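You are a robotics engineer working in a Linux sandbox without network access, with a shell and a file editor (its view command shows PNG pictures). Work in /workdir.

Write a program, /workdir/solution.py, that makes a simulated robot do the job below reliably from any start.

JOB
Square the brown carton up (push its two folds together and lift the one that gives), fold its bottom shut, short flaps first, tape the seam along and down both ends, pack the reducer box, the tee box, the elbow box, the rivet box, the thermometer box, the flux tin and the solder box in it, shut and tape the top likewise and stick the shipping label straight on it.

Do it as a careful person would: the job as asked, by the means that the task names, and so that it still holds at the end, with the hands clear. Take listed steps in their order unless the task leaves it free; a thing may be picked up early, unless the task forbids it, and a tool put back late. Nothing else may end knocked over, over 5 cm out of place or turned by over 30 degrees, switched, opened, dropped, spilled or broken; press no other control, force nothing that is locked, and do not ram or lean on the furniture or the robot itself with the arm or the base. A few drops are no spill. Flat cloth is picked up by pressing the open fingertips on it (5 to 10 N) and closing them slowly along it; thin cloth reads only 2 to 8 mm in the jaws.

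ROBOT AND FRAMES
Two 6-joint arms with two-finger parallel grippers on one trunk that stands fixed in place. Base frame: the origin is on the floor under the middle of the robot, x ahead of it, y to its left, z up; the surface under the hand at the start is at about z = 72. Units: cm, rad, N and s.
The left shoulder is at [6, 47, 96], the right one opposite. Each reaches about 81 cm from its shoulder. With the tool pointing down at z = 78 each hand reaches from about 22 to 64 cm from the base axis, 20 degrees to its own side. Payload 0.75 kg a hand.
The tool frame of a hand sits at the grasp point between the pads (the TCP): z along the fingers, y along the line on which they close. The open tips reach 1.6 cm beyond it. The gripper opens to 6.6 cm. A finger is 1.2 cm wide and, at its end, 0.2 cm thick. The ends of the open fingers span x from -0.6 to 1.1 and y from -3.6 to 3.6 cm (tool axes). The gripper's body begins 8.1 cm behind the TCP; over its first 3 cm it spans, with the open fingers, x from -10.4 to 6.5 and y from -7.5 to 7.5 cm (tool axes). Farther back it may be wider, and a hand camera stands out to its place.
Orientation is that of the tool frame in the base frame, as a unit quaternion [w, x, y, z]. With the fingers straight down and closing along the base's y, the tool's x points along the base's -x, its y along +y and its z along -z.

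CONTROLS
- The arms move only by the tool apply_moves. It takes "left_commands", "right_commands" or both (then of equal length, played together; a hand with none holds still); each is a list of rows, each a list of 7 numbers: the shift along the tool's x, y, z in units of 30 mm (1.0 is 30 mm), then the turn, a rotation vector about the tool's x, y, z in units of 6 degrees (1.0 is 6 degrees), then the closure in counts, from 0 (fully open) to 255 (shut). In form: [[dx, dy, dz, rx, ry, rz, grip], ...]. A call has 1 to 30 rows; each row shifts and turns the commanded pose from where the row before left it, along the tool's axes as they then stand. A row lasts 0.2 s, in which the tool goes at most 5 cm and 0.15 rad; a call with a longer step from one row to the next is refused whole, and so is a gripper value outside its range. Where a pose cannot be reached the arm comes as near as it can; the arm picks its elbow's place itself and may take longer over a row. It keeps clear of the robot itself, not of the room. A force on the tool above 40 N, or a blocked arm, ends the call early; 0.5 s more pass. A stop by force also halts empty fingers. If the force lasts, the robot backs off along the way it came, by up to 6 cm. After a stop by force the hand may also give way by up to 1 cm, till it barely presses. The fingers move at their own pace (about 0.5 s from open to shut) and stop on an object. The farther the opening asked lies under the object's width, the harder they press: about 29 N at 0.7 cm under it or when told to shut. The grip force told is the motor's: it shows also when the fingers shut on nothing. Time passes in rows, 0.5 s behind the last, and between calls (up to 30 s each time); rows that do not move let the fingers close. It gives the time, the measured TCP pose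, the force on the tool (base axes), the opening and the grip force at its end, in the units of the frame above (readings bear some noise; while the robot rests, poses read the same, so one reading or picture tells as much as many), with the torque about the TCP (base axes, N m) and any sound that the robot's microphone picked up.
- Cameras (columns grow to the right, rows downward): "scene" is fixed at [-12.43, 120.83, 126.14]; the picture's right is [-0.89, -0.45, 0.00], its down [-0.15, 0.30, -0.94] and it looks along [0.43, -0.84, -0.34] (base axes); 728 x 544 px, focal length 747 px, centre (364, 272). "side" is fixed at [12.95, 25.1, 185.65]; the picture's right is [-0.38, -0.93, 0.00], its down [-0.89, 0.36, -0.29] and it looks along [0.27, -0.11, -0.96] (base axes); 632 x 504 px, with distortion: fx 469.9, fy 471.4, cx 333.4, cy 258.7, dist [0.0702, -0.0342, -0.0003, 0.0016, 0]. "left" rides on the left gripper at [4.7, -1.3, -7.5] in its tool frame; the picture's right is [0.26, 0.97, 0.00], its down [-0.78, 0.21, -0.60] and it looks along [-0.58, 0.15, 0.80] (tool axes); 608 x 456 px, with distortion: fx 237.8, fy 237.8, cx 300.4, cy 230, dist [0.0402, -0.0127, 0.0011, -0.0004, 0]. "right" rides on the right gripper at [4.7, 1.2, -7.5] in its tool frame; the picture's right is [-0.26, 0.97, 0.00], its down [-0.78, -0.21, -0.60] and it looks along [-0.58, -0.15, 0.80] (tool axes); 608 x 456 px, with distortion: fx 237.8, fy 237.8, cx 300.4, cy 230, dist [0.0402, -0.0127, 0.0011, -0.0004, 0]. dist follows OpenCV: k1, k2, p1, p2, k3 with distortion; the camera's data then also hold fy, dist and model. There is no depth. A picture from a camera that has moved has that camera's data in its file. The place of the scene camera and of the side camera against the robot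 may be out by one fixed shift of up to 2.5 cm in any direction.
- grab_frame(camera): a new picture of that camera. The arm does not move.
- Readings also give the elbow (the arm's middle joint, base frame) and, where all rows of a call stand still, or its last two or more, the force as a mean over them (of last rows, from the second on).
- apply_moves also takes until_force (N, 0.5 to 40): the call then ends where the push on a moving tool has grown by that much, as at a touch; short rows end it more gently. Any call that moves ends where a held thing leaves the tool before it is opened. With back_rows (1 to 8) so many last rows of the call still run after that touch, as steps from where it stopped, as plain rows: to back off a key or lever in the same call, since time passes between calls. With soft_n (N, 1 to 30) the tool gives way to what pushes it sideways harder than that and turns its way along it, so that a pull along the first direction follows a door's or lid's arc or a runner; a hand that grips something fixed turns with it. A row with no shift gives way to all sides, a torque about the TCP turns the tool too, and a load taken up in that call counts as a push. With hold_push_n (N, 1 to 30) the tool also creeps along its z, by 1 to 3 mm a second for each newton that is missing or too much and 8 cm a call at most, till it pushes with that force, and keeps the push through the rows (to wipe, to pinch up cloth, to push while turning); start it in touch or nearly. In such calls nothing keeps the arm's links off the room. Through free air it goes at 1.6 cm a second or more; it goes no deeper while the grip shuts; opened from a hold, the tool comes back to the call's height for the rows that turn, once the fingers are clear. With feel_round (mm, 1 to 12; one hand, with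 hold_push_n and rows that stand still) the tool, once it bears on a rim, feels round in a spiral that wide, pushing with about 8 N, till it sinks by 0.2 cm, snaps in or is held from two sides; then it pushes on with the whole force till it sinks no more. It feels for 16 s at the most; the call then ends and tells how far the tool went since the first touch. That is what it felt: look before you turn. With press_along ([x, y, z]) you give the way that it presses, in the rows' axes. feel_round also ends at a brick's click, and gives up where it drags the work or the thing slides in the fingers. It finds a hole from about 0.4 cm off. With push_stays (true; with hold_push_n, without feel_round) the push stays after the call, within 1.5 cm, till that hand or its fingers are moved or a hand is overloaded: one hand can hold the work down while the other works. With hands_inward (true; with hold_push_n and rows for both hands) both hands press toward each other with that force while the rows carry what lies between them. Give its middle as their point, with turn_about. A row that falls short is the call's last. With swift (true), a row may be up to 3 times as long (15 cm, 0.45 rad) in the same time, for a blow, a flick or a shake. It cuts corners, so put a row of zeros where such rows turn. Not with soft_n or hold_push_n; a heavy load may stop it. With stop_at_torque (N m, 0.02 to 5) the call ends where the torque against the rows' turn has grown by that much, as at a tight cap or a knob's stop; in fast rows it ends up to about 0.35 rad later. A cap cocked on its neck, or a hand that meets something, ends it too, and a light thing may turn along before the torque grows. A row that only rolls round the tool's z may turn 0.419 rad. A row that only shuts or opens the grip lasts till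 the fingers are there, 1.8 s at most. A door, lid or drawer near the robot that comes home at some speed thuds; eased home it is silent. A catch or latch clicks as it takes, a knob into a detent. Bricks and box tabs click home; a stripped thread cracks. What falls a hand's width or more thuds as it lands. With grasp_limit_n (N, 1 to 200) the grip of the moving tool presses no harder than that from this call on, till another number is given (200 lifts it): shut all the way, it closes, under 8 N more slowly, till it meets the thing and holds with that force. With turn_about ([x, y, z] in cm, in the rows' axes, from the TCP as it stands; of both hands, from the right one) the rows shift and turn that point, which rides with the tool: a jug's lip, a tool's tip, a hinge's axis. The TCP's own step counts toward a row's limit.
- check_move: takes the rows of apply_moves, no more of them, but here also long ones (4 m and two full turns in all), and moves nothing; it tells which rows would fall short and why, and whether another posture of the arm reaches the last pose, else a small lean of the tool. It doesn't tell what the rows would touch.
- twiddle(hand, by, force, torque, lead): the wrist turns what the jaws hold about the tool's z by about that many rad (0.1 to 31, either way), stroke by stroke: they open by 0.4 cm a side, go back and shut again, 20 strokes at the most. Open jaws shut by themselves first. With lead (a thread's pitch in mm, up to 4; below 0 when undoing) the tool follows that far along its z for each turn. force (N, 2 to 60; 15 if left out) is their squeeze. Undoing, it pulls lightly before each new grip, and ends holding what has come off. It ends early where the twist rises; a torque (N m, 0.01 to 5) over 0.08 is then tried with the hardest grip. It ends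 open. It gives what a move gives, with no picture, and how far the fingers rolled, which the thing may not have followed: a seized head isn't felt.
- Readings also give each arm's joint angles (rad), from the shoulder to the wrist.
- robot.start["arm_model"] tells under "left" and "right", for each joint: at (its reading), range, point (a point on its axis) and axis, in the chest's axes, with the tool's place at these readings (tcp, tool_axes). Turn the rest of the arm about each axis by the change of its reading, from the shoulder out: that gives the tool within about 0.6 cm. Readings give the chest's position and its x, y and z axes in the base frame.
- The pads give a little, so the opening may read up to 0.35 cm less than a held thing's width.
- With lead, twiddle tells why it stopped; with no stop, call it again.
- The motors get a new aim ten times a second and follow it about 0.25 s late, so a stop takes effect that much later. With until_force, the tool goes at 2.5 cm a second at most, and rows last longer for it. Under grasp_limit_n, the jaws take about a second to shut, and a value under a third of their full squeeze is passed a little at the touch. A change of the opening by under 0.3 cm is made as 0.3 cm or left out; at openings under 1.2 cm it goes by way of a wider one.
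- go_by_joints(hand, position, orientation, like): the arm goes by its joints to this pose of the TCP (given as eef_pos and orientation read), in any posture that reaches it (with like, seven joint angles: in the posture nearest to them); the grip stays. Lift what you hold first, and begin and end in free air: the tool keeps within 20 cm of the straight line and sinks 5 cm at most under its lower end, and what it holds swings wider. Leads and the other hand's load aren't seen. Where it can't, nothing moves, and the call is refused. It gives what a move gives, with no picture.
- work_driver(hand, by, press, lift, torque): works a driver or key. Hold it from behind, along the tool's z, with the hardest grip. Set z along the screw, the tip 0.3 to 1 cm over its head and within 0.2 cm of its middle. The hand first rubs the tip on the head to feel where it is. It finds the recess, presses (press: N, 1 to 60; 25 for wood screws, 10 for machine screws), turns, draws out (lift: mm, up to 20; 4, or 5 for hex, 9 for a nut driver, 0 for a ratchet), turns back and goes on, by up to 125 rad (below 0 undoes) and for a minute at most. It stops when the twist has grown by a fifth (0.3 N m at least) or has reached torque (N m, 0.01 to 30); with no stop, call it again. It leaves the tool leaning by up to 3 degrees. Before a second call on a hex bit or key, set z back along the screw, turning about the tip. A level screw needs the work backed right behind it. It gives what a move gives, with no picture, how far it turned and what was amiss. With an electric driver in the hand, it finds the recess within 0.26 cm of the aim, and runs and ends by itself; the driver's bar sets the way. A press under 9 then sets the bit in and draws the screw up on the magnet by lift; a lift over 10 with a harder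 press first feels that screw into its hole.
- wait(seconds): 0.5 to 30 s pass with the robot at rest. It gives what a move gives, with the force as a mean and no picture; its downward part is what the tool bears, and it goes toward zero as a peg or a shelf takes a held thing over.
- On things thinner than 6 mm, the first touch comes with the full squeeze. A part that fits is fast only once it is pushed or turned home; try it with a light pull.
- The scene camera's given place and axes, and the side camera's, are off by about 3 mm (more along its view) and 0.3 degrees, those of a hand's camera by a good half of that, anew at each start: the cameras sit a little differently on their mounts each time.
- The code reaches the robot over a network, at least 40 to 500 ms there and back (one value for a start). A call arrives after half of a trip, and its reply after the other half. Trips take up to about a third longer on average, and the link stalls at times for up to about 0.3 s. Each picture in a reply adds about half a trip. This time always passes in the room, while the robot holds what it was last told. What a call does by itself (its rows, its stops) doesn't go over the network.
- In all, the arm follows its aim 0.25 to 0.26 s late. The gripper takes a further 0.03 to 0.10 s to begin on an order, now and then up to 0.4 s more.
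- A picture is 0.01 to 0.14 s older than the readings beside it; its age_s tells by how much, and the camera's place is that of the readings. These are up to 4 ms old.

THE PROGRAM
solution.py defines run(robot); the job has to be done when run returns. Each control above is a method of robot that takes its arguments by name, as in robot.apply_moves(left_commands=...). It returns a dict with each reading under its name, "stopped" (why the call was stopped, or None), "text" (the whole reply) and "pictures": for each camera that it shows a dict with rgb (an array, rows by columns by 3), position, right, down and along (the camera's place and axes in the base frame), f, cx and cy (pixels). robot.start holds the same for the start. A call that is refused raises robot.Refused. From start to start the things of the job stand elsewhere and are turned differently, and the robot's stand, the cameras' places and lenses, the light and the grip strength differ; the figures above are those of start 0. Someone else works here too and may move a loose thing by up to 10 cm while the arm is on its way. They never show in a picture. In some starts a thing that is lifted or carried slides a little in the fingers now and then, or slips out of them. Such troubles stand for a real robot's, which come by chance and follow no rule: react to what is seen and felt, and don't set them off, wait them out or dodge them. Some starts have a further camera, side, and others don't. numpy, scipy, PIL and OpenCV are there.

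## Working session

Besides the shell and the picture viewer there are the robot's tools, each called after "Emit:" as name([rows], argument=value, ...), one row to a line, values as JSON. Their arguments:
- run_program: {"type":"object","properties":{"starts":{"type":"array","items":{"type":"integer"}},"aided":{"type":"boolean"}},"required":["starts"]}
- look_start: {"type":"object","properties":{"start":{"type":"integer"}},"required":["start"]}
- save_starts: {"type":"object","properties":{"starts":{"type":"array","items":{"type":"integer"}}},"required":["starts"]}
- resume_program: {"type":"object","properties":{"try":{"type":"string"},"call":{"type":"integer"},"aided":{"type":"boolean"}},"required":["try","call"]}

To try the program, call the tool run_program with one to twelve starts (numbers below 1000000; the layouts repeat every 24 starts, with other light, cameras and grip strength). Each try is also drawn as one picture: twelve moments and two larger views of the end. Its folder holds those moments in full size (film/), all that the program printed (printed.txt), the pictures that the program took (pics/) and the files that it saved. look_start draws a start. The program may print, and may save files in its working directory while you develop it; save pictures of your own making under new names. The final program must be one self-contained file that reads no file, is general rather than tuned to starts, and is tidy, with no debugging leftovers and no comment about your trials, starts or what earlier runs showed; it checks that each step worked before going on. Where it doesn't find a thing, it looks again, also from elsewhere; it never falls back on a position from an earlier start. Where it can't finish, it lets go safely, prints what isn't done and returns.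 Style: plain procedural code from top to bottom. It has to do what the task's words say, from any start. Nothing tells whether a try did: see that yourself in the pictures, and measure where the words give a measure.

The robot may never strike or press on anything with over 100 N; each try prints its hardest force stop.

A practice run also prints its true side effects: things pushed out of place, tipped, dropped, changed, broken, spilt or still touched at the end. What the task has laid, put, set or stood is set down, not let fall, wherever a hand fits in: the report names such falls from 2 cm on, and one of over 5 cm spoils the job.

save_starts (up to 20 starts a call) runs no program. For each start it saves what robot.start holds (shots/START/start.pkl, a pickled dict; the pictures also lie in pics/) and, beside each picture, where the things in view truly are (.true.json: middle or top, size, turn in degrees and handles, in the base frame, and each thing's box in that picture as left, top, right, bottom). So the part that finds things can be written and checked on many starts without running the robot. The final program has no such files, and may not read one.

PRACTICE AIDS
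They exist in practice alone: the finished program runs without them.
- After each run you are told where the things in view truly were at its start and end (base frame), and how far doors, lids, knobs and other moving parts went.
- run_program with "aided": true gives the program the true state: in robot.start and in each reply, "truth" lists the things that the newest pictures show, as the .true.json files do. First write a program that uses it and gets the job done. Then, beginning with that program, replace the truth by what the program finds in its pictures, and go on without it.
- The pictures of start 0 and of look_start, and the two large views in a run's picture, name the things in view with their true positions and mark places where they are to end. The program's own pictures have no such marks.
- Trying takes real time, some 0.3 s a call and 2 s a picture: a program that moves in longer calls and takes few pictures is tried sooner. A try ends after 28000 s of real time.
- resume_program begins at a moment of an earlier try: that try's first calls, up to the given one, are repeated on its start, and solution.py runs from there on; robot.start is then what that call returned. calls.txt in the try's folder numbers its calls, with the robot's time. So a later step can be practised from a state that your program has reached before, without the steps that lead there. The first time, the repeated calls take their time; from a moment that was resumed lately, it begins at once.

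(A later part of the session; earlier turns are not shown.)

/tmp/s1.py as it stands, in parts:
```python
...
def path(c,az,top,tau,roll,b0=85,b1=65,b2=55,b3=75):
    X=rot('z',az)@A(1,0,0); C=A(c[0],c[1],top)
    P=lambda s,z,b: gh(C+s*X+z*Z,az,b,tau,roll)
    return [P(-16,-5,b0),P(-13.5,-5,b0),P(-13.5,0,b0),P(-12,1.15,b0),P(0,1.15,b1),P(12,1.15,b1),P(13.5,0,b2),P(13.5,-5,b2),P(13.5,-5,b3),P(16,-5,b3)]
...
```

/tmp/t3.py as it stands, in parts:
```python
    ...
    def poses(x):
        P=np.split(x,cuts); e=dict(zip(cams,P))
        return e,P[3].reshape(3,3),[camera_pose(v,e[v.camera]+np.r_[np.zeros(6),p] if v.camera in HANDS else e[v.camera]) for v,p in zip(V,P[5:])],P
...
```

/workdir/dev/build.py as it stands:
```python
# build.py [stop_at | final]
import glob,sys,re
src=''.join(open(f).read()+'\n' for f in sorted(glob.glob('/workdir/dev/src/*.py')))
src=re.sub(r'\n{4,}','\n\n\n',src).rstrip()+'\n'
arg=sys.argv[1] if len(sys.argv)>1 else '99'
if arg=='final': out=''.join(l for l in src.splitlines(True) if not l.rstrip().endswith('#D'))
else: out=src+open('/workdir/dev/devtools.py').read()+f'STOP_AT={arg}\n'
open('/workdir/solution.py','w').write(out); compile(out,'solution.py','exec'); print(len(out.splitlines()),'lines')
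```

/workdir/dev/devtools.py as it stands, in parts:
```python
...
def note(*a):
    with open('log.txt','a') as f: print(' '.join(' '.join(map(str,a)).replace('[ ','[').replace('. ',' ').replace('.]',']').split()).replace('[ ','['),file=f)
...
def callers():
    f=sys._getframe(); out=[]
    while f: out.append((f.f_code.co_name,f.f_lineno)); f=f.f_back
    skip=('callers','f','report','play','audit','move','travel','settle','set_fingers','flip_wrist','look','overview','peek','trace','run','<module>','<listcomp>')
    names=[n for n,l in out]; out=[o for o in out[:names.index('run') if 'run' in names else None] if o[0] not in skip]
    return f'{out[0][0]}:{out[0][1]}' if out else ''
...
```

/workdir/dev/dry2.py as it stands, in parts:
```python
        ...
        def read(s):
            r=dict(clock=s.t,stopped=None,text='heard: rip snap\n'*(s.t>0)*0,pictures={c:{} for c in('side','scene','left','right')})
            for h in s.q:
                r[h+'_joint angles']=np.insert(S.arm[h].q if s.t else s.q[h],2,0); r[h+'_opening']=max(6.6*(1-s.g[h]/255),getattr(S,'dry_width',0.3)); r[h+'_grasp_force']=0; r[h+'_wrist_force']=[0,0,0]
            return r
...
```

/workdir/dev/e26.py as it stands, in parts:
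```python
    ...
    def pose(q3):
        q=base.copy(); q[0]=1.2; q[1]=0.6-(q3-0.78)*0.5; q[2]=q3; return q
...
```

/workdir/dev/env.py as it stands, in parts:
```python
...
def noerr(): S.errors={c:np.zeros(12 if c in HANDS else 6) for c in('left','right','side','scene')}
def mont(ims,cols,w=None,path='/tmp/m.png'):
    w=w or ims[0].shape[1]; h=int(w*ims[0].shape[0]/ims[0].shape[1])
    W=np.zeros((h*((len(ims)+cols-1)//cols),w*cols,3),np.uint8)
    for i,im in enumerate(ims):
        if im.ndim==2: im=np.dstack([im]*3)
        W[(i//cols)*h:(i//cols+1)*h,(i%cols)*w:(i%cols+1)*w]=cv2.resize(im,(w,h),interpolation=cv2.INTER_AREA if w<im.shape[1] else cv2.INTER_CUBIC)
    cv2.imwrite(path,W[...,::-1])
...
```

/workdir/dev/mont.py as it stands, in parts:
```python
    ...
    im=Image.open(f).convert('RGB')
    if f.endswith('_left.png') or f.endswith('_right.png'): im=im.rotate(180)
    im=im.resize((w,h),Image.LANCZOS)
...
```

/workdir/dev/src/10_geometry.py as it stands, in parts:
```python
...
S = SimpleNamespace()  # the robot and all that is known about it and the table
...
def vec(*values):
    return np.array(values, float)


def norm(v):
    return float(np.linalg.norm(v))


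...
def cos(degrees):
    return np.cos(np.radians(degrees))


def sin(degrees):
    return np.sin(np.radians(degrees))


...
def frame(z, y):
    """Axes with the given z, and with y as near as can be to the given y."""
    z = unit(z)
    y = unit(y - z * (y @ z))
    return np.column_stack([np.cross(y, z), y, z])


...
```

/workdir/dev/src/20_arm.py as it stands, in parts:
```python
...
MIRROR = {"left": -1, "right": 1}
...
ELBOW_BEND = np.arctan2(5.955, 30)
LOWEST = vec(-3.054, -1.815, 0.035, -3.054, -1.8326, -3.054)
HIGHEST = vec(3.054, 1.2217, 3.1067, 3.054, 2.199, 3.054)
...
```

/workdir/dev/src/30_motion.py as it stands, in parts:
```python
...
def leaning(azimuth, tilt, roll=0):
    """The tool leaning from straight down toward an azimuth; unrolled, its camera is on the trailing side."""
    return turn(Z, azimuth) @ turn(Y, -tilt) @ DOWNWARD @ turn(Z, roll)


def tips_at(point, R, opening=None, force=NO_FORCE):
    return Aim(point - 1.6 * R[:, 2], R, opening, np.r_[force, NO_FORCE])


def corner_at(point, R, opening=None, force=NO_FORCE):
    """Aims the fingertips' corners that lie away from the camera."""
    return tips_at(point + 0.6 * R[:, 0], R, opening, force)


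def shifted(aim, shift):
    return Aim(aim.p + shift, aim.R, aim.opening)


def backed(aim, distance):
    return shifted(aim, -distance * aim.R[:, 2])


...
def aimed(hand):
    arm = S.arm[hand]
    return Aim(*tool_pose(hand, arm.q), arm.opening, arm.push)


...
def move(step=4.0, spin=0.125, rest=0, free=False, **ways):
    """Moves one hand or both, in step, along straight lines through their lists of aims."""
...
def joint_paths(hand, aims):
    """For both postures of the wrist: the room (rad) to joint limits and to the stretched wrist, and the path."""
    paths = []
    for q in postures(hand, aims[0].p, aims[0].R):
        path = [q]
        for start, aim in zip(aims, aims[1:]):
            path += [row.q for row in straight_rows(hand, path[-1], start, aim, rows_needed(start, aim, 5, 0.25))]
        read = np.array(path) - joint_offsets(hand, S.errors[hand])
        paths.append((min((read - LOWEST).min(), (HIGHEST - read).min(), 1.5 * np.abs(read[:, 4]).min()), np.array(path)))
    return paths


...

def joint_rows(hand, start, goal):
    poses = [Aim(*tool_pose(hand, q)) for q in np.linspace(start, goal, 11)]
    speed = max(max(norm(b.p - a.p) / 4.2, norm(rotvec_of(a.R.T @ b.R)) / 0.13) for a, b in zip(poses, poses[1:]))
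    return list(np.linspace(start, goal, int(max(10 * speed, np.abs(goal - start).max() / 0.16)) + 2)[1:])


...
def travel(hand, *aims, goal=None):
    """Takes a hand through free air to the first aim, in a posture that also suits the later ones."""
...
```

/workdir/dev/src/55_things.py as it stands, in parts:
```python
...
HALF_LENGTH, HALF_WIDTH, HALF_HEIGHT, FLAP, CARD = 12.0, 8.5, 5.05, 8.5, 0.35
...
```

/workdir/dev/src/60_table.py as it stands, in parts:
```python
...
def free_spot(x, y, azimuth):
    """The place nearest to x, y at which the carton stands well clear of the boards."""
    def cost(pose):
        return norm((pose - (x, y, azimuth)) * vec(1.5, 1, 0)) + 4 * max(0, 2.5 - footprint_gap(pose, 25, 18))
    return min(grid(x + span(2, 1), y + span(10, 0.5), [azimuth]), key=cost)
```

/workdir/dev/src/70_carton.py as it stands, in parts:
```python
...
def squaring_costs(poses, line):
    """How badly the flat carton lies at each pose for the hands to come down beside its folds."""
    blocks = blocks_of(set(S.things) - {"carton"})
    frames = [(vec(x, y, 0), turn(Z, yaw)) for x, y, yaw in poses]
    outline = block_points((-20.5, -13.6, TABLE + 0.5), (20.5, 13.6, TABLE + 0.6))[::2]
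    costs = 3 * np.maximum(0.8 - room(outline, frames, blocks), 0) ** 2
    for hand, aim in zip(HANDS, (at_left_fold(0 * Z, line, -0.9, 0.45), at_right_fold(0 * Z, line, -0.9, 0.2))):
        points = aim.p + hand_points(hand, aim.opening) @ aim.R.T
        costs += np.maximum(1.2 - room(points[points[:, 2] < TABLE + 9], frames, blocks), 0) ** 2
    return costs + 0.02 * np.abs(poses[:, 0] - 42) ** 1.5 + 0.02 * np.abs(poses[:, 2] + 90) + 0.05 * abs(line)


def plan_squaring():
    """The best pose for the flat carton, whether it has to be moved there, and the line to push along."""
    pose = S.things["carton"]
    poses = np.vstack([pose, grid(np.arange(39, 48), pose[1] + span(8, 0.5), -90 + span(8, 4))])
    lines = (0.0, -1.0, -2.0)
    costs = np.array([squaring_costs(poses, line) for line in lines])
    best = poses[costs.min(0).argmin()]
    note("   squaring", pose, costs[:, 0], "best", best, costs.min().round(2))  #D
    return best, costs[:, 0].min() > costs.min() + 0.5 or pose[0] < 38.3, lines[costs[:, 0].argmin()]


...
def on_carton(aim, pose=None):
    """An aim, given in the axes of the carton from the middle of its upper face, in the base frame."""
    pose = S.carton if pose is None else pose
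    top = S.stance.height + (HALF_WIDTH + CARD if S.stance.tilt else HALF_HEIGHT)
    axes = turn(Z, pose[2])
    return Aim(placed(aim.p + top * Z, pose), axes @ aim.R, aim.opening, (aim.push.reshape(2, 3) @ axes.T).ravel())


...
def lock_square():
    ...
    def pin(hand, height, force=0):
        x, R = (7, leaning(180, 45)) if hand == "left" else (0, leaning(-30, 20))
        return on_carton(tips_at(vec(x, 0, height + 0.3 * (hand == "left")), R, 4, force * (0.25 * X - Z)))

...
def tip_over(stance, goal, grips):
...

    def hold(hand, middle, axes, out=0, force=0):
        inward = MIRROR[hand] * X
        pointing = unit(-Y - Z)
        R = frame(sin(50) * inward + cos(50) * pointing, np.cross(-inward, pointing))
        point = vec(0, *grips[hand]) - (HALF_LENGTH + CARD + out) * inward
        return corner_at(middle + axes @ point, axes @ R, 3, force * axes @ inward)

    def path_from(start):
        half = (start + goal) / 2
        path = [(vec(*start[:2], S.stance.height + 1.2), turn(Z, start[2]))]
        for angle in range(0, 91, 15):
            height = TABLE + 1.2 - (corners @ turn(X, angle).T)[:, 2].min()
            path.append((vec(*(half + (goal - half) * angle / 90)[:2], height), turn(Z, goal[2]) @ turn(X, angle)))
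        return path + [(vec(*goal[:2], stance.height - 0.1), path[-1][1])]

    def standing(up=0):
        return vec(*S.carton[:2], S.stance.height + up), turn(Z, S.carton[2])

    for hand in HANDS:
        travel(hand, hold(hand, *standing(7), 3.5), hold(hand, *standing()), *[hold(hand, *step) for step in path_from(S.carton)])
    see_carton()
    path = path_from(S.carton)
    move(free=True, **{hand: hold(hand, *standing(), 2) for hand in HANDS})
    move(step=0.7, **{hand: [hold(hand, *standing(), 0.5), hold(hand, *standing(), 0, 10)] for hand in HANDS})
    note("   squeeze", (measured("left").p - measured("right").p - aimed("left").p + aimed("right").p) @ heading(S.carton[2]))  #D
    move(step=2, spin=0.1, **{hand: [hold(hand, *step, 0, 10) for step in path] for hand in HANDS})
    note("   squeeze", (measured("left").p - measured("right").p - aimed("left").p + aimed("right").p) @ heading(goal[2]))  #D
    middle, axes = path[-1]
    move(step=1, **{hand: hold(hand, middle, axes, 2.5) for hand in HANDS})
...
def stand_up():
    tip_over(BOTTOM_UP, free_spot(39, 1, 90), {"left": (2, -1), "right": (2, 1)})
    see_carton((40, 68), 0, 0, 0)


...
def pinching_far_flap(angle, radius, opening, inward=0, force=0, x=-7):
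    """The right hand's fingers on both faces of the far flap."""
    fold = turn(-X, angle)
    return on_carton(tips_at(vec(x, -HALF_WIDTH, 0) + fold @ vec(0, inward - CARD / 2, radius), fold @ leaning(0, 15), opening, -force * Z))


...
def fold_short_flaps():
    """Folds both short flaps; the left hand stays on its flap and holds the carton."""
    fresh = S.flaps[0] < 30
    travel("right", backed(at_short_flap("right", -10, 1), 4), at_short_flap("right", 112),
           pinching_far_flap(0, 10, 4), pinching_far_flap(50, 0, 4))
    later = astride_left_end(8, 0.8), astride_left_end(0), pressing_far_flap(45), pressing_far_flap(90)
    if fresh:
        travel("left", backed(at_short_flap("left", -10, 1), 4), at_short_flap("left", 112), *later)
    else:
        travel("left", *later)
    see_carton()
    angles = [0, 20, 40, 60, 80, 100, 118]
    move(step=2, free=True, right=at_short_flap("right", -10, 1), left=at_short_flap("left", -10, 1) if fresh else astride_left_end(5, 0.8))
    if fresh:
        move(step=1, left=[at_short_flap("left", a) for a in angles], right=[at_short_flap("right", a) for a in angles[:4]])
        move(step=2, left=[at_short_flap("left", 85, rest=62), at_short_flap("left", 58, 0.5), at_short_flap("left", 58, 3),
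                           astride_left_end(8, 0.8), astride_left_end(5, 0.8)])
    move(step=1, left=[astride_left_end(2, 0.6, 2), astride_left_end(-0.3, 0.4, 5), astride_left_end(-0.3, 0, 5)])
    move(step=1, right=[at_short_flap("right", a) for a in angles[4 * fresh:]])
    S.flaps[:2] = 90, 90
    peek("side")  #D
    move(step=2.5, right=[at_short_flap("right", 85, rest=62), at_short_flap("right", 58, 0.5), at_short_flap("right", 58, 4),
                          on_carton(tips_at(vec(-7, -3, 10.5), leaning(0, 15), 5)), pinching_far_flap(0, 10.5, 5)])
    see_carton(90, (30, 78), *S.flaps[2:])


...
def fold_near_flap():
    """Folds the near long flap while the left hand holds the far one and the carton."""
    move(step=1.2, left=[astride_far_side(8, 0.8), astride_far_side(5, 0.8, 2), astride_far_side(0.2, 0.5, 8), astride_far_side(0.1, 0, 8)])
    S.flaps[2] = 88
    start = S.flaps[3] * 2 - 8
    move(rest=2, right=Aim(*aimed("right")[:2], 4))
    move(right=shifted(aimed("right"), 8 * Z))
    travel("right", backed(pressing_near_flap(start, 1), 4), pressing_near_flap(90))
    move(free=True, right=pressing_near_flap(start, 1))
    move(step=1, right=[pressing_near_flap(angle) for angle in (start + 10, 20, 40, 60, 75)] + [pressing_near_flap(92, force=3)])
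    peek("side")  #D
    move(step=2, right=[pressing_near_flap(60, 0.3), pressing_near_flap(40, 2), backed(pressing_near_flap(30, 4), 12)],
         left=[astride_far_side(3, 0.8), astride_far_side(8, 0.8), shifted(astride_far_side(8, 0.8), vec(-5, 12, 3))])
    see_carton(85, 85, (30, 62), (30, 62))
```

```bash
cd /workdir/dev; python3 - <<'E'
p='src/30_motion.py'; s=open(p).read()
s=s.replace('''    """For both postures of the wrist: the room (rad) to joint limits and to the stretched wrist, and the path."""''','''    """For both postures of the wrist: the room (rad) to joint limits, stretched elbow and wrist, and the path."""''')
s=s.replace('''        paths.append((min((read - LOWEST).min(), (HIGHEST - read).min(), 1.5 * np.abs(read[:, 4]).min()), np.array(path)))
''','''        margins = read - LOWEST, HIGHEST - read, read[:, 2] - ELBOW_BEND, np.abs(read[:, 4])
        paths.append((min(margin.min() for margin in margins), np.array(path)))
''')
s=s.replace('''def joint_rows(''','''def ease(hand, aims):
    """How much room (rad), up to what is ample, the joints have along these aims."""
    return min(0.4, max(margin for margin, _ in joint_paths(hand, aims)))


def joint_rows(''')
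open(p,'w').write(s)
p='src/70_carton.py'; s=open(p).read()
s=s.replace('''    def hold(hand, middle, axes, out=0, force=0):
        inward = MIRROR[hand] * X
        pointing = unit(-Y - Z)
        R = frame(sin(50) * inward + cos(50) * pointing, np.cross(-inward, pointing))
        point = vec(0, *grips[hand]) - (HALF_LENGTH + CARD + out) * inward
        return corner_at(middle + axes @ point, axes @ R, 3, force * axes @ inward)
''','''    slants = {}

    def hold(hand, middle, axes, out=0, force=0, slant=None):
        to_wall, forward = slant or slants[hand]
        inward, pointing = MIRROR[hand] * X, -Y * sin(forward) - Z * cos(forward)
        R = frame(sin(to_wall) * inward + cos(to_wall) * pointing, np.cross(inward, pointing))
        point = vec(0, *grips[hand]) - (HALF_LENGTH + CARD + out) * inward
        return corner_at(middle + axes @ point, axes @ R, 3, force * axes @ inward)

    def whole_way(hand, slant=None):
        return [hold(hand, *standing(7), 3.5, slant=slant)] + [hold(hand, *step, slant=slant) for step in path_from(S.carton)]
''')
s=s.replace('''        travel(hand, hold(hand, *standing(7), 3.5), hold(hand, *standing()), *[hold(hand, *step) for step in path_from(S.carton)])
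''','''        slants[hand] = max(itertools.product((50, 43, 57, 36), (45, 35, 55, 25)),
                           key=lambda slant: ease(hand, whole_way(hand, slant)) - 0.003 * norm(vec(*slant) - (50, 45)))
        note("   slant", hand, slants[hand], round(ease(hand, whole_way(hand)), 2))  #D
        travel(hand, *whole_way(hand))
''')
s=s.replace('''    return on_carton(tips_at(vec(x, -HALF_WIDTH, 0) + fold @ vec(0, inward - CARD / 2, radius), fold @ leaning(0, 15), opening, -force * Z))
''','''    R = fold @ leaning(0, np.interp(radius, (4.5, 10), (15, 30)))
    return on_carton(tips_at(vec(x, -HALF_WIDTH, 0) + fold @ vec(0, inward - CARD / 2, radius), R, opening, -force * Z))
''')
s=s.replace("tips_at(vec(-7, -3, 10.5), leaning(0, 15), 5)","tips_at(vec(-7, -3, 10.5), leaning(0, 30), 5)")
s=s.replace("leaning(-30, 20))","leaning(-30, 28))").replace("free_spot(39, 1, 90)","free_spot(39, -1, 90)")
open(p,'w').write(s)
p='devtools.py'; s=open(p).read()
s=s.replace("skip=('callers',","skip=('go_by_joints','callers',")
open(p,'w').write(s)
E
python3 - <<'E'
import numpy as np
# check wallhand convention
def unit(v): return np.array(v,float)/np.linalg.norm(v)
inward=np.array([1.,0,0]); w=unit([0,-1,-1]); z=np.sin(.87)*inward+np.cos(.87)*w; y=np.cross(inward,w); print('tool x',np.cross(y,z))
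E
python3 build.py; export OMP_NUM_THREADS=1; export K="CLEAR LIMIT MARGIN ROUTE SINGULAR STRETCH TROUBLE HOP squaring slant"; (python3 dry2.py $(seq 0 11) > /tmp/a.txt &  python3 dry2.py $(seq 12 23) > /tmp/b.txt; wait); cat /tmp/a.txt /tmp/b.txt | grep -v "HOP" | cut -c1-110
```

```text
tool x [-0.64482655 -0.54046217 -0.54046217]
1551 lines
== 0 time 172 cpu 4
  squaring [41.9 -5.7 -92 ] [0 0.1 0.1] best [42 -6.2 -90 ] 0.0
  squaring [41.9 -5.7 -92 ] [0 0.1 0.1] best [42 -6.2 -90 ] 0.0
  slant left (50, 45) 0.4
  slant right (50, 45) 0.4
== 1 time 183 cpu 4
  squaring [38.5 5.5 -90 ] [2.9 1.9 0.9] best [39 9.5 -90 ] 0.1
  squaring [39 9.5 -90 ] [0.1 0.2 0.2] best [39 9.5 -90 ] 0.1
  slant left (50, 45) 0.4
  slant right (50, 45) 0.4
== 2 time 184 cpu 5
  squaring [49.2 7.7 -95 ] [5.6 5.6 5.7] best [39 9.2 -98 ] 1.48
  squaring [39 9.2 -98 ] [1.5 1.8 1.7] best [39 9.2 -98 ] 1.48
  CLEAR square_up:1179 left elbow box 0.3
  CLEAR square_up:1201 left elbow box -0.0
  slant left (50, 45) 0.4
  slant right (50, 45) 0.4
  CLEAR tip_over:1281 left reducer box 0.1
  CLEAR tip_over:1282 left reducer box 0.2
== 3 time 183 cpu 5
  squaring [38 3.4 -84 ] [4.7 2.9 3 ] best [39 6.9 -90 ] 0.11
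  squaring [39 6.9 -90 ] [0.1 0.2 0.2] best [39 6.9 -90 ] 0.11
  slant left (50, 45) 0.4
  slant right (50, 45) 0.4
== 4 time 184 cpu 5
  squaring [44.8 9.8 -100 ] [6 5.1 4.1] best [42 12.8 -90 ] 0.0
  squaring [42 12.8 -90 ] [0 0.1 0.1] best [42 12.8 -90 ] 0.0
  STRETCH lock_square:1232 right 0.23
  STRETCH lock_square:1233 right 0.23
  STRETCH lock_square:1240 right 0.23
  slant left (50, 45) 0.4
  slant right (50, 45) 0.39
  STRETCH fold_near_flap:1421 right 0.23
== 5 time 183 cpu 5
  squaring [35.3 -5.1 -74 ] [7.5 6.9 6.2] best [39 -4.1 -94 ] 0.39
  squaring [39 -4.1 -94 ] [1.1 0.8 0.4] best [39 -4.1 -94 ] 0.39
  slant left (50, 45) 0.4
  slant right (50, 45) 0.4
== 6 time 184 cpu 5
  squaring [37.5 3.9 -85 ] [7 5 5.1] best [41 7.9 -98 ] 0.19
  squaring [41 7.9 -98 ] [0.2 0.6 1 ] best [41 7.9 -98 ] 0.19
  slant left (50, 45) 0.4
  slant right (50, 45) 0.4
== 7 time 183 cpu 5
  squaring [38.5 0.5 -90 ] [2.9 1.9 1 ] best [41 0.5 -98 ] 0.37
  squaring [41 0.5 -98 ] [2.5 0.7 0.4] best [41 0.5 -98 ] 0.37
  slant left (50, 45) 0.4
  slant right (50, 45) 0.4
== 8 time 183 cpu 5
  squaring [45.4 -5.8 -90 ] [10.8 7.5 6.8] best [42 -5.8 -98 ] 0.19
  squaring [42 -5.8 -98 ] [0.2 0.4 0.7] best [42 -5.8 -98 ] 0.19
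  slant left (50, 45) 0.4
  slant right (50, 45) 0.4
== 9 time 183 cpu 5
  squaring [40 1.5 -83 ] [6 5.5 5.7] best [41 1.5 -98 ] 0.19
  squaring [41 1.5 -98 ] [0.2 0.2 0.3] best [41 1.5 -98 ] 0.19
  slant left (50, 45) 0.4
  slant right (50, 45) 0.4
== 10 time 184 cpu 5
  squaring [43.9 9.8 -86 ] [7.2 7.2 4 ] best [40 12.3 -94 ] 0.26
  squaring [40 12.3 -94 ] [0.4 0.3 0.3] best [40 12.3 -94 ] 0.26
  STRETCH lock_square:1232 right 0.23
  STRETCH lock_square:1233 right 0.23
  STRETCH lock_square:1240 right 0.23
  slant left (50, 45) 0.4
  slant right (50, 45) 0.4
  STRETCH fold_near_flap:1421 right 0.23
== 11 time 183 cpu 5
  squaring [44.9 -5.4 -96 ] [12.2 9 8.4] best [39 -1.9 -90 ] 0.16
  squaring [39 -1.9 -90 ] [0.7 0.2 0.2] best [39 -1.9 -90 ] 0.16
  slant left (50, 45) 0.4
  slant right (50, 45) 0.4
== 12 time 183 cpu 5
  squaring [42.8 2 -97 ] [1 0.9 0.8] best [40 3 -90] 0.09
  squaring [40 3 -90] [0.1 0.1 0.2] best [40 3 -90] 0.09
  slant left (50, 45) 0.4
  slant right (50, 45) 0.4
== 13 time 174 cpu 5
  squaring [41.9 -5.1 -112 ] [0.5 0.5 0.6] best [42 -1.1 -90 ] 0.0
  squaring [41.9 -5.1 -112 ] [0.5 0.5 0.6] best [42 -1.1 -90 ] 0.0
  slant left (50, 45) 0.4
  slant right (50, 45) 0.4
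== 14 time 183 cpu 5
  squaring [41.2 -4.5 -81 ] [5 5 5.1] best [39 -1 -90] 0.1
  squaring [39 -1 -90] [0.1 0.2 0.2] best [39 -1 -90] 0.1
  slant left (50, 45) 0.4
  slant right (50, 45) 0.4
== 15 time 184 cpu 5
  squaring [45.4 -0.7 -88 ] [12 10.6 7.8] best [39 2.3 -82 ] 1.35
  squaring [39 2.3 -82 ] [3.7 1.6 1.4] best [39 2.3 -82 ] 1.35
  CLEAR lock_square:1235 left fixed -0.6
  CLEAR lock_square:1236 left fixed -0.9
  CLEAR lock_square:1239 left fixed -0.9
  slant left (50, 45) 0.4
  CLEAR tip_over:1278 left fixed 0.2
  slant right (50, 45) 0.4
== 16 time 183 cpu 5
  squaring [42.6 5.3 -87 ] [5.5 5.9 4.3] best [43 3.8 -94 ] 2.54
  squaring [43 3.8 -94 ] [2.5 2.7 2.8] best [43 3.8 -94 ] 2.54
  CLEAR square_up:1179 right tape board -0.5
  CLEAR square_up:1182 right tape board -0.4
  CLEAR square_up:1193 right tape board -0.4
  CLEAR square_up:1193 right tape board -0.2
  slant left (50, 45) 0.4
  slant right (50, 45) 0.4
== 17 time 185 cpu 5
  squaring [35.2 6.2 -87 ] [0.7 0.5 0.5] best [42 4.7 -98 ] 0.16
  squaring [42 4.7 -98 ] [0.2 0.6 1 ] best [42 4.7 -98 ] 0.16
  slant left (50, 45) 0.4
  slant right (50, 45) 0.4
== 18 time 184 cpu 5
  squaring [42.5 0.5 -79 ] [10.9 11.3 11 ] best [40 5 -90] 0.06
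  squaring [40 5 -90] [0.1 0.1 0.2] best [40 5 -90] 0.06
  slant left (50, 45) 0.4
  slant right (50, 45) 0.4
== 19 time 184 cpu 5
  squaring [45.1 5.2 -96 ] [3.3 3.4 3.4] best [40 9.7 -94 ] 0.15
  squaring [40 9.7 -94 ] [0.1 0.2 0.2] best [40 9.7 -94 ] 0.15
  slant left (50, 45) 0.4
  slant right (50, 45) 0.4
== 20 time 185 cpu 5
  squaring [40 4.9 -74 ] [5.5 5.8 5.9] best [43 4.9 -98 ] 0.18
  squaring [43 4.9 -98 ] [0.2 0.9 1 ] best [43 4.9 -98 ] 0.18
  slant left (50, 45) 0.4
  slant right (50, 45) 0.4
== 21 time 183 cpu 5
  squaring [37.5 -9.5 -96 ] [1.8 1.8 1.9] best [39 -6 -90] 0.1
  squaring [39 -6 -90] [0.1 0.2 0.2] best [39 -6 -90] 0.1
  slant left (50, 45) 0.4
  slant right (50, 45) 0.4
== 22 time 184 cpu 5
  squaring [43 -1.7 -126 ] [0.7 0.8 0.8] best [42 -2.7 -98 ] 0.16
  squaring [42 -2.7 -98 ] [0.2 0.3 1 ] best [42 -2.7 -98 ] 0.16
  slant left (50, 45) 0.4
  slant right (50, 45) 0.4
== 23 time 184 cpu 5
  squaring [35.8 9 -88 ] [3 2.5 2.5] best [42 11 -94] 0.44
  squaring [42 11 -94] [0.4 1 1.1] best [42 11 -94] 0.44
  STRETCH lock_square:1232 right 0.23
  STRETCH lock_square:1233 right 0.23
  STRETCH lock_square:1240 right 0.23
  slant left (50, 45) 0.4
  slant right (50, 45) 0.4
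```

```bash
cd /workdir/dev; python3 - <<'E'
p='src/70_carton.py'; s=open(p).read()
s=s.replace("leaning(-30, 28))","leaning(-30, 40))").replace("height + 0.3 * (hand == \"left\")","height + 0.3")
s=s.replace('move(right=shifted(aimed("right"), 8 * Z))','move(right=backed(aimed("right"), 8))')
s=s.replace("return costs + 0.02 * np.abs(poses[:, 0] - 42) ** 1.5","cramped = np.maximum(39 + 0.2 * (poses[:, 2] + 90) - poses[:, 0], 0)\n    return costs + 0.6 * cramped + 0.02 * np.abs(poses[:, 0] - 42) ** 1.5")
s=s.replace(" or pose[0] < 38.3,",",")
open(p,'w').write(s)
E
python3 build.py; export OMP_NUM_THREADS=1; export K="CLEAR LIMIT MARGIN ROUTE SINGULAR STRETCH TROUBLE squaring"; python3 dry2.py 4 15 22 | cut -c1-110
cat > s.sh <<'E'
#!/bin/bash
# s.sh run start [grep pattern] [tail]: log of a try
D=$(ls -d /workdir/runs/${1}_start${2} ); grep -E "${3:-.}" $D/log.txt | cut -c1-${W:-200} | tail -n ${4:-200}
E
cat > v.py <<'E'
# v.py cols width run start n1 n2 ... (n or n:x,y,w): montage of the program's own pictures
import sys,glob,cv2,numpy as np
cols,w=int(sys.argv[1]),int(sys.argv[2]); out=[]; a=sys.argv[3:]; D=None
for t in a:
    if '_' in t and ':' not in t: r,s=t.split('_'); D=f'/workdir/runs/{r}_start{s}'; continue
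    n,*c=t.split(':')
    f=(sorted(glob.glob(f'{D}/film/*'))[int(n[1:])] if n[0]=='f' else min(glob.glob(f'{D}/v/*.png'),key=lambda f:abs(int(f.split('/')[-1].split('_')[0])-int(n)))); im=cv2.imread(f)
    if c: x,y,k=map(int,c[0].split(',')); im=im[y:y+k*3//4,x:x+k]
    if f.endswith(('left.png','right.png')): im=im[::-1,::-1]
    im=cv2.resize(im,(w,w*3//4),interpolation=cv2.INTER_CUBIC if w>im.shape[1] else cv2.INTER_AREA); cv2.putText(im,D.split('/')[-1].replace('start','')+' '+f.split('/')[-1][:-4],(3,14),0,0.5,(255,0,255),1); out.append(im)
while len(out)%cols: out.append(out[0]*0)
cv2.imwrite('/tmp/m.png',np.vstack([np.hstack(out[i:i+cols]) for i in range(0,len(out),cols)]))
E
chmod +x s.sh
```

```text
1552 lines
== 4 time 184 cpu 5
  squaring [44.8 9.8 -100 ] [6 5.1 4.1] best [42 12.8 -90 ] 0.0
  squaring [42 12.8 -90 ] [0 0.1 0.1] best [42 12.8 -90 ] 0.0
  STRETCH fold_near_flap:1422 right 0.23
== 15 time 183 cpu 5
  squaring [45.4 -0.7 -88 ] [12 10.6 7.8] best [40 2.3 -82 ] 1.86
  squaring [40 2.3 -82 ] [5.7 3.8 1.9] best [40 2.3 -82 ] 1.86
  CLEAR lock_square:1236 left fixed 0.1
  CLEAR lock_square:1237 left fixed -0.6
  CLEAR lock_square:1240 left fixed -0.6
== 22 time 184 cpu 5
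  squaring [43 -1.7 -126 ] [0.7 0.8 0.8] best [42 -2.7 -98 ] 0.16
  squaring [42 -2.7 -98 ] [0.2 0.3 1 ] best [42 -2.7 -98 ] 0.16
```

Emit:
run_program(starts=[8,4,16,22], aided=true)

```text
start 8: the program ran to its end; ended at 165 s after 77 calls; force stops 0; side effects: none; picture: runs/065_start8/film.png
truly, at the start (base frame, cm): brown carton middle [45.4, 2.7, 72.2], turned -90.0 degrees; reducer box middle [32.1, 45.3, 75.2], turned 9.0 degrees; brown carton inside top [41.0, 2.7, 80.8], turned -90.0 degrees; tee box middle [42.4, 46.7, 74.8], turned 4.0 degrees; elbow box middle [33.1, 37.6, 74.6], turned 8.0 degrees; rivet box middle [43.5, 39.0, 74.5], turned 11.0 degrees; thermometer box middle [34.2, 29.9, 74.7], turned 5.0 degrees; flux tin middle [44.5, 31.2, 74.6], turned 7.0 degrees; solder box middle [35.2, 22.1, 75.0], turned 10.0 degrees; shipping label middle [54.9, -49.4, 80.7], turned -80.0 degrees; brown carton front bottom flap middle [36.1, 2.7, 72.2], turned to 0.0 degrees (shut 90.0, open 0.0); brown carton left bottom flap middle [36.4, 6.2, 72.9], turned to 0.0 degrees (shut 90.0, open 0.0); brown carton back bottom flap middle [36.1, -14.3, 73.2], turned to 0.0 degrees (shut 90.0, open 0.0); brown carton left wall middle [45.4, 6.2, 72.9], turned to 2.0 degrees (shut 90.0, open 0.0); order board middle [38.8, 34.4, 72.6], turned 7.0 degrees; brown carton back wall middle [45.5, -14.3, 73.2], turned to 178.0 degrees (shut 90.0, open 0.0)
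truly, at the end (base frame, cm): brown carton middle [48.0, 8.8, 73.5], turned -95.0 degrees; reducer box middle [32.1, 45.4, 75.2], turned 9.0 degrees; brown carton inside top [44.3, 9.1, 82.5], turned -95.0 degrees; tee box middle [42.5, 46.7, 74.8], turned 4.0 degrees; elbow box middle [33.1, 37.7, 74.6], turned 8.0 degrees; rivet box middle [43.5, 39.0, 74.5], turned 11.0 degrees; thermometer box middle [34.2, 29.9, 74.7], turned 5.0 degrees; flux tin middle [44.5, 31.3, 74.6], turned 7.0 degrees; solder box middle [35.1, 24.0, 75.0], turned 19.0 degrees; shipping label middle [54.9, -49.4, 80.7], turned -80.0 degrees; brown carton left bottom flap middle [39.5, 13.1, 75.2], turned to -1.0 degrees (shut 90.0, open 0.0); brown carton front bottom flap middle [38.7, 9.6, 74.3], turned to 0.1 degrees (shut 90.0, open 0.0); brown carton left wall middle [48.4, 12.3, 74.4], turned to 3.3 degrees (shut 90.0, open 0.0); brown carton back bottom flap middle [37.4, -7.3, 75.5], turned to -0.5 degrees (shut 90.0, open 0.0); brown carton back wall middle [46.7, -8.1, 74.7], turned to 176.7 degrees (shut 90.0, open 0.0); brown carton right bottom flap middle [37.4, -10.8, 74.6], turned to 0.9 degrees (shut 90.0, open 0.0)
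truly, parts that move: brown carton front bottom flap turns from 90 (shut) to 0 (open) degrees: 0 at the start, -1.9 to 0.1 on the way, 0.1 at the end; brown carton left bottom flap turns from 90 (shut) to 0 (open) degrees: 0 at the start, -1 to 2.4 on the way, -1 at the end; brown carton back bottom flap turns from 90 (shut) to 0 (open) degrees: 0 at the start, -3.5 to 0 on the way, -0.5 at the end; brown carton left wall turns from 90 (shut) to 0 (open) degrees: 2 at the start, 2 to 47.5 on the way, 3.3 at the end; brown carton back wall turns from 90 (shut) to 0 (open) degrees: 178 at the start, 132.5 to 178 on the way, 176.7 at the end; brown carton back top flap turns from 90 (shut) to 0 (open) degrees: 0 at the start, -0.1 to 0 on the way, -0.1 at the end; brown carton right bottom flap turns from 90 (shut) to 0 (open) degrees: -0 at the start, -0 to 3.7 on the way, 0.9 at the end; brown carton right wall turns from 90 (shut) to 0 (open) degrees: 2 at the start, 2 to 47.5 on the way, 3.3 at the end
Could not fold the short bottom flaps: the carton is not where it should be

start 4: the program ran to its end; ended at 204 s after 98 calls; force stops 0; side effects: order board was pushed out of place; picture: runs/065_start4/film.png
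truly, at the start (base frame, cm): brown carton middle [46.3, 18.2, 72.2], turned -100.0 degrees; reducer box middle [65.5, 49.0, 75.2], turned -103.0 degrees; brown carton inside top [41.9, 19.0, 80.8], turned -100.0 degrees; tee box middle [62.7, 39.0, 74.8], turned -108.0 degrees; elbow box middle [57.9, 51.1, 74.6], turned -104.0 degrees; rivet box middle [55.2, 41.1, 74.5], turned -101.0 degrees; thermometer box middle [50.4, 53.1, 74.7], turned -107.0 degrees; flux tin middle [47.7, 43.1, 74.6], turned -105.0 degrees; solder box middle [42.9, 55.2, 75.0], turned -102.0 degrees; shipping label middle [64.9, -33.1, 80.7], turned -91.0 degrees; brown carton back bottom flap middle [34.0, 3.1, 73.2], turned to 0.0 degrees (shut 90.0, open 0.0); brown carton right bottom flap middle [33.8, -0.4, 72.5], turned to -0.0 degrees (shut 90.0, open 0.0); brown carton back wall middle [43.3, 1.5, 73.2], turned to 178.0 degrees (shut 90.0, open 0.0); brown carton front bottom flap middle [37.0, 19.9, 72.2], turned to 0.0 degrees (shut 90.0, open 0.0); brown carton left bottom flap middle [38.0, 23.3, 72.9], turned to 0.0 degrees (shut 90.0, open 0.0); brown carton back top flap middle [52.5, -0.2, 73.2], turned to 0.0 degrees (shut 90.0, open 0.0)
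truly, at the end (base frame, cm): brown carton middle [52.0, 36.5, 72.2], turned -97.0 degrees; reducer box middle [65.7, 63.6, 75.2], turned -94.0 degrees; brown carton inside top [47.6, 37.0, 80.8], turned -97.0 degrees; tee box middle [64.6, 53.3, 74.8], turned -99.0 degrees; elbow box middle [58.0, 64.5, 74.6], turned -95.0 degrees; rivet box middle [56.9, 54.2, 74.5], turned -92.0 degrees; thermometer box middle [50.2, 65.3, 74.7], turned -98.0 degrees; flux tin middle [49.2, 55.0, 74.6], turned -96.0 degrees; solder box middle [42.5, 66.1, 75.0], turned -93.0 degrees; shipping label middle [64.9, -33.1, 80.7], turned -91.0 degrees; brown carton back bottom flap middle [40.7, 20.9, 74.9], turned to -1.1 degrees (shut 90.0, open 0.0); red tape gun middle [58.1, -17.2, 76.1], turned -1.0 degrees; brown carton right bottom flap middle [40.6, 17.3, 73.3], turned to 0.4 degrees (shut 90.0, open 0.0); brown carton back wall middle [50.0, 19.7, 74.8], turned to 172.3 degrees (shut 90.0, open 0.0); brown carton right wall middle [49.5, 16.1, 73.3], turned to 7.7 degrees (shut 90.0, open 0.0); brown carton back top flap middle [59.3, 18.6, 74.8], turned to -0.1 degrees (shut 90.0, open 0.0)
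truly, parts that move: brown carton back bottom flap turns from 90 (shut) to 0 (open) degrees: 0 at the start, -1.7 to 5.2 on the way, -1.1 at the end; brown carton right bottom flap turns from 90 (shut) to 0 (open) degrees: -0 at the start, -3.9 to 0.5 on the way, 0.4 at the end; brown carton back wall turns from 90 (shut) to 0 (open) degrees: 178 at the start, 130.3 to 178 on the way, 172.3 at the end; brown carton front bottom flap turns from 90 (shut) to 0 (open) degrees: 0 at the start, 0 to 4.7 on the way, 0.9 at the end; brown carton left bottom flap turns from 90 (shut) to 0 (open) degrees: 0 at the start, -0.8 to 0.5 on the way, -0.8 at the end; brown carton back top flap turns from 90 (shut) to 0 (open) degrees: 0 at the start, -0.1 to 0 on the way, -0.1 at the end; brown carton left wall turns from 90 (shut) to 0 (open) degrees: 2 at the start, 2 to 49.7 on the way, 7.7 at the end; brown carton left top flap turns from 90 (shut) to 0 (open) degrees: 0 at the start, -0.2 to 0.5 on the way, 0.5 at the end
Could not turn the carton: the carton is not where it should be

start 16: the program ran to its end; ended at 60 s after 34 calls; force stops 0; side effects: carton is still touched; carton left is still touched; picture: runs/065_start16/film.png
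truly, at the start (base frame, cm): brown carton middle [42.2, 13.8, 72.2], turned -87.0 degrees; reducer box middle [55.7, 44.0, 75.2], turned -88.0 degrees; brown carton inside top [37.7, 13.6, 80.8], turned -87.0 degrees; tee box middle [55.8, 33.6, 74.8], turned -93.0 degrees; elbow box middle [47.9, 43.9, 74.6], turned -89.0 degrees; rivet box middle [48.0, 33.5, 74.5], turned -86.0 degrees; thermometer box middle [40.1, 43.8, 74.7], turned -92.0 degrees; flux tin middle [40.2, 33.4, 74.6], turned -90.0 degrees; solder box middle [32.3, 43.8, 75.0], turned -87.0 degrees; shipping label middle [52.8, -39.1, 80.7], turned -95.0 degrees; brown carton back bottom flap middle [33.8, -3.7, 73.2], turned to 0.0 degrees (shut 90.0, open 0.0); brown carton front bottom flap middle [32.8, 13.3, 72.2], turned to 0.0 degrees (shut 90.0, open 0.0); brown carton back wall middle [43.1, -3.1, 73.2], turned to 178.0 degrees (shut 90.0, open 0.0); order board middle [44.0, 38.7, 72.6], turned -90.0 degrees; brown carton left bottom flap middle [33.0, 16.8, 72.9], turned to 0.0 degrees (shut 90.0, open 0.0); brown carton left wall middle [42.0, 17.3, 72.9], turned to 2.0 degrees (shut 90.0, open 0.0)
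truly, at the end (base frame, cm): brown carton middle [43.3, 9.8, 72.4], turned -93.0 degrees; reducer box middle [55.7, 44.0, 75.2], turned -88.0 degrees; brown carton inside top [38.8, 9.9, 81.0], turned -93.0 degrees; tee box middle [55.8, 33.6, 74.8], turned -93.0 degrees; elbow box middle [47.9, 43.9, 74.6], turned -89.0 degrees; rivet box middle [48.0, 33.5, 74.5], turned -86.0 degrees; thermometer box middle [40.1, 43.8, 74.7], turned -92.0 degrees; flux tin middle [40.2, 33.4, 74.6], turned -90.0 degrees; solder box middle [32.3, 43.8, 75.0], turned -87.0 degrees; shipping label middle [52.9, -40.3, 80.7], turned -93.0 degrees; brown carton back wall middle [42.3, -7.2, 73.2], turned to 178.0 degrees (shut 90.0, open 0.0); brown carton left wall middle [43.5, 13.3, 73.1], turned to 2.0 degrees (shut 90.0, open 0.0); brown carton back bottom flap middle [33.0, -6.7, 73.1], turned to 0.0 degrees (shut 90.0, open 0.0); brown carton right top flap middle [51.1, -11.2, 72.5], turned to 0.0 degrees (shut 90.0, open 0.0); brown carton left bottom flap middle [34.5, 13.8, 73.0], turned to 0.0 degrees (shut 90.0, open 0.0); brown carton left top flap middle [52.4, 12.8, 73.1], turned to 0.0 degrees (shut 90.0, open 0.0)
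truly, parts that move: brown carton back bottom flap turns from 90 (shut) to 0 (open) degrees: 0 at the start, 0 to 0 on the way, 0 at the end; brown carton front bottom flap turns from 90 (shut) to 0 (open) degrees: 0 at the start, 0 to 0 on the way, 0 at the end; brown carton back wall turns from 90 (shut) to 0 (open) degrees: 178 at the start, 178 to 178 on the way, 178 at the end; brown carton left bottom flap turns from 90 (shut) to 0 (open) degrees: 0 at the start, 0 to 0 on the way, 0 at the end; brown carton left wall turns from 90 (shut) to 0 (open) degrees: 2 at the start, 2 to 2 on the way, 2 at the end; brown carton left top flap turns from 90 (shut) to 0 (open) degrees: 0 at the start, 0 to 0 on the way, 0 at the end; brown carton front top flap turns from 90 (shut) to 0 (open) degrees: 0 at the start, 0 to 0 on the way, 0 at the end; brown carton right bottom flap turns from 90 (shut) to 0 (open) degrees: -0 at the start, -0 to -0 on the way, 0 at the end
Could not square the carton up: a finger has slipped off the carton's fold

start 22: the program ran to its end; ended at 57 s after 35 calls; force stops 0; side effects: none; picture: runs/065_start22/film.png
truly, at the start (base frame, cm): brown carton middle [48.0, 5.2, 72.2], turned -126.0 degrees; reducer box middle [39.0, 27.8, 75.2], turned 129.0 degrees; brown carton inside top [44.4, 7.8, 80.8], turned -126.0 degrees; tee box middle [32.7, 36.1, 74.8], turned 124.0 degrees; elbow box middle [45.2, 32.5, 74.6], turned 128.0 degrees; rivet box middle [38.9, 40.8, 74.5], turned 131.0 degrees; thermometer box middle [51.5, 37.2, 74.7], turned 125.0 degrees; flux tin middle [45.2, 45.5, 74.6], turned 127.0 degrees; solder box middle [57.7, 41.9, 75.0], turned 130.0 degrees; shipping label middle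 [54.4, -49.3, 80.7], turned -84.0 degrees; order board middle [45.2, 39.0, 72.6], turned 127.0 degrees; brown carton back bottom flap middle [30.4, -2.9, 73.2], turned to 0.0 degrees (shut 90.0, open 0.0); brown carton back wall middle [37.9, -8.5, 73.2], turned to 178.0 degrees (shut 90.0, open 0.0); brown carton right bottom flap middle [28.6, -6.0, 72.5], turned to -0.0 degrees (shut 90.0, open 0.0); brown carton back top flap middle [45.5, -14.1, 73.2], turned to 0.0 degrees (shut 90.0, open 0.0); brown carton front bottom flap middle [40.5, 10.7, 72.2], turned to 0.0 degrees (shut 90.0, open 0.0)
truly, at the end (base frame, cm): brown carton middle [44.4, 4.0, 72.2], turned -101.0 degrees; reducer box middle [38.8, 28.0, 75.2], turned 129.0 degrees; brown carton inside top [40.0, 4.9, 80.8], turned -101.0 degrees; tee box middle [32.6, 36.4, 74.8], turned 124.0 degrees; elbow box middle [45.0, 32.7, 74.6], turned 128.0 degrees; rivet box middle [38.8, 41.0, 74.5], turned 131.0 degrees; thermometer box middle [51.3, 37.3, 74.7], turned 124.0 degrees; flux tin middle [45.1, 45.6, 74.6], turned 126.0 degrees; solder box middle [57.5, 41.9, 75.0], turned 129.0 degrees; shipping label middle [54.4, -49.3, 80.7], turned -84.0 degrees; brown carton right wall middle [40.4, -16.1, 72.5], turned to 2.0 degrees (shut 90.0, open 0.0); brown carton left wall middle [45.1, 7.4, 72.9], turned to 2.0 degrees (shut 90.0, open 0.0); brown carton right bottom flap middle [31.6, -14.4, 72.5], turned to 0.0 degrees (shut 90.0, open 0.0); brown carton back wall middle [41.1, -12.7, 73.2], turned to 178.0 degrees (shut 90.0, open 0.0); brown carton left bottom flap middle [36.3, 9.2, 72.9], turned to -0.0 degrees (shut 90.0, open 0.0); brown carton left top flap middle [53.9, 5.7, 72.9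], turned to -0.1 degrees (shut 90.0, open 0.0)
truly, parts that move: brown carton back bottom flap turns from 90 (shut) to 0 (open) degrees: 0 at the start, 0 to 0 on the way, 0 at the end; brown carton back wall turns from 90 (shut) to 0 (open) degrees: 178 at the start, 178 to 178 on the way, 178 at the end; brown carton right bottom flap turns from 90 (shut) to 0 (open) degrees: -0 at the start, -0 to -0 on the way, 0 at the end; brown carton back top flap turns from 90 (shut) to 0 (open) degrees: 0 at the start, 0 to 0 on the way, 0 at the end; brown carton front bottom flap turns from 90 (shut) to 0 (open) degrees: 0 at the start, 0 to 0 on the way, 0 at the end; brown carton left bottom flap turns from 90 (shut) to 0 (open) degrees: 0 at the start, 0 to 0 on the way, -0 at the end; brown carton right top flap turns from 90 (shut) to 0 (open) degrees: -0 at the start, -0 to 0.4 on the way, 0.4 at the end; brown carton right wall turns from 90 (shut) to 0 (open) degrees: 2 at the start, 2 to 2 on the way, 2 at the end
Could not square the carton up: stopped in row 4 (left hand): the arm was blocked (hand on something outside); the commanded pose is now the measured one
```

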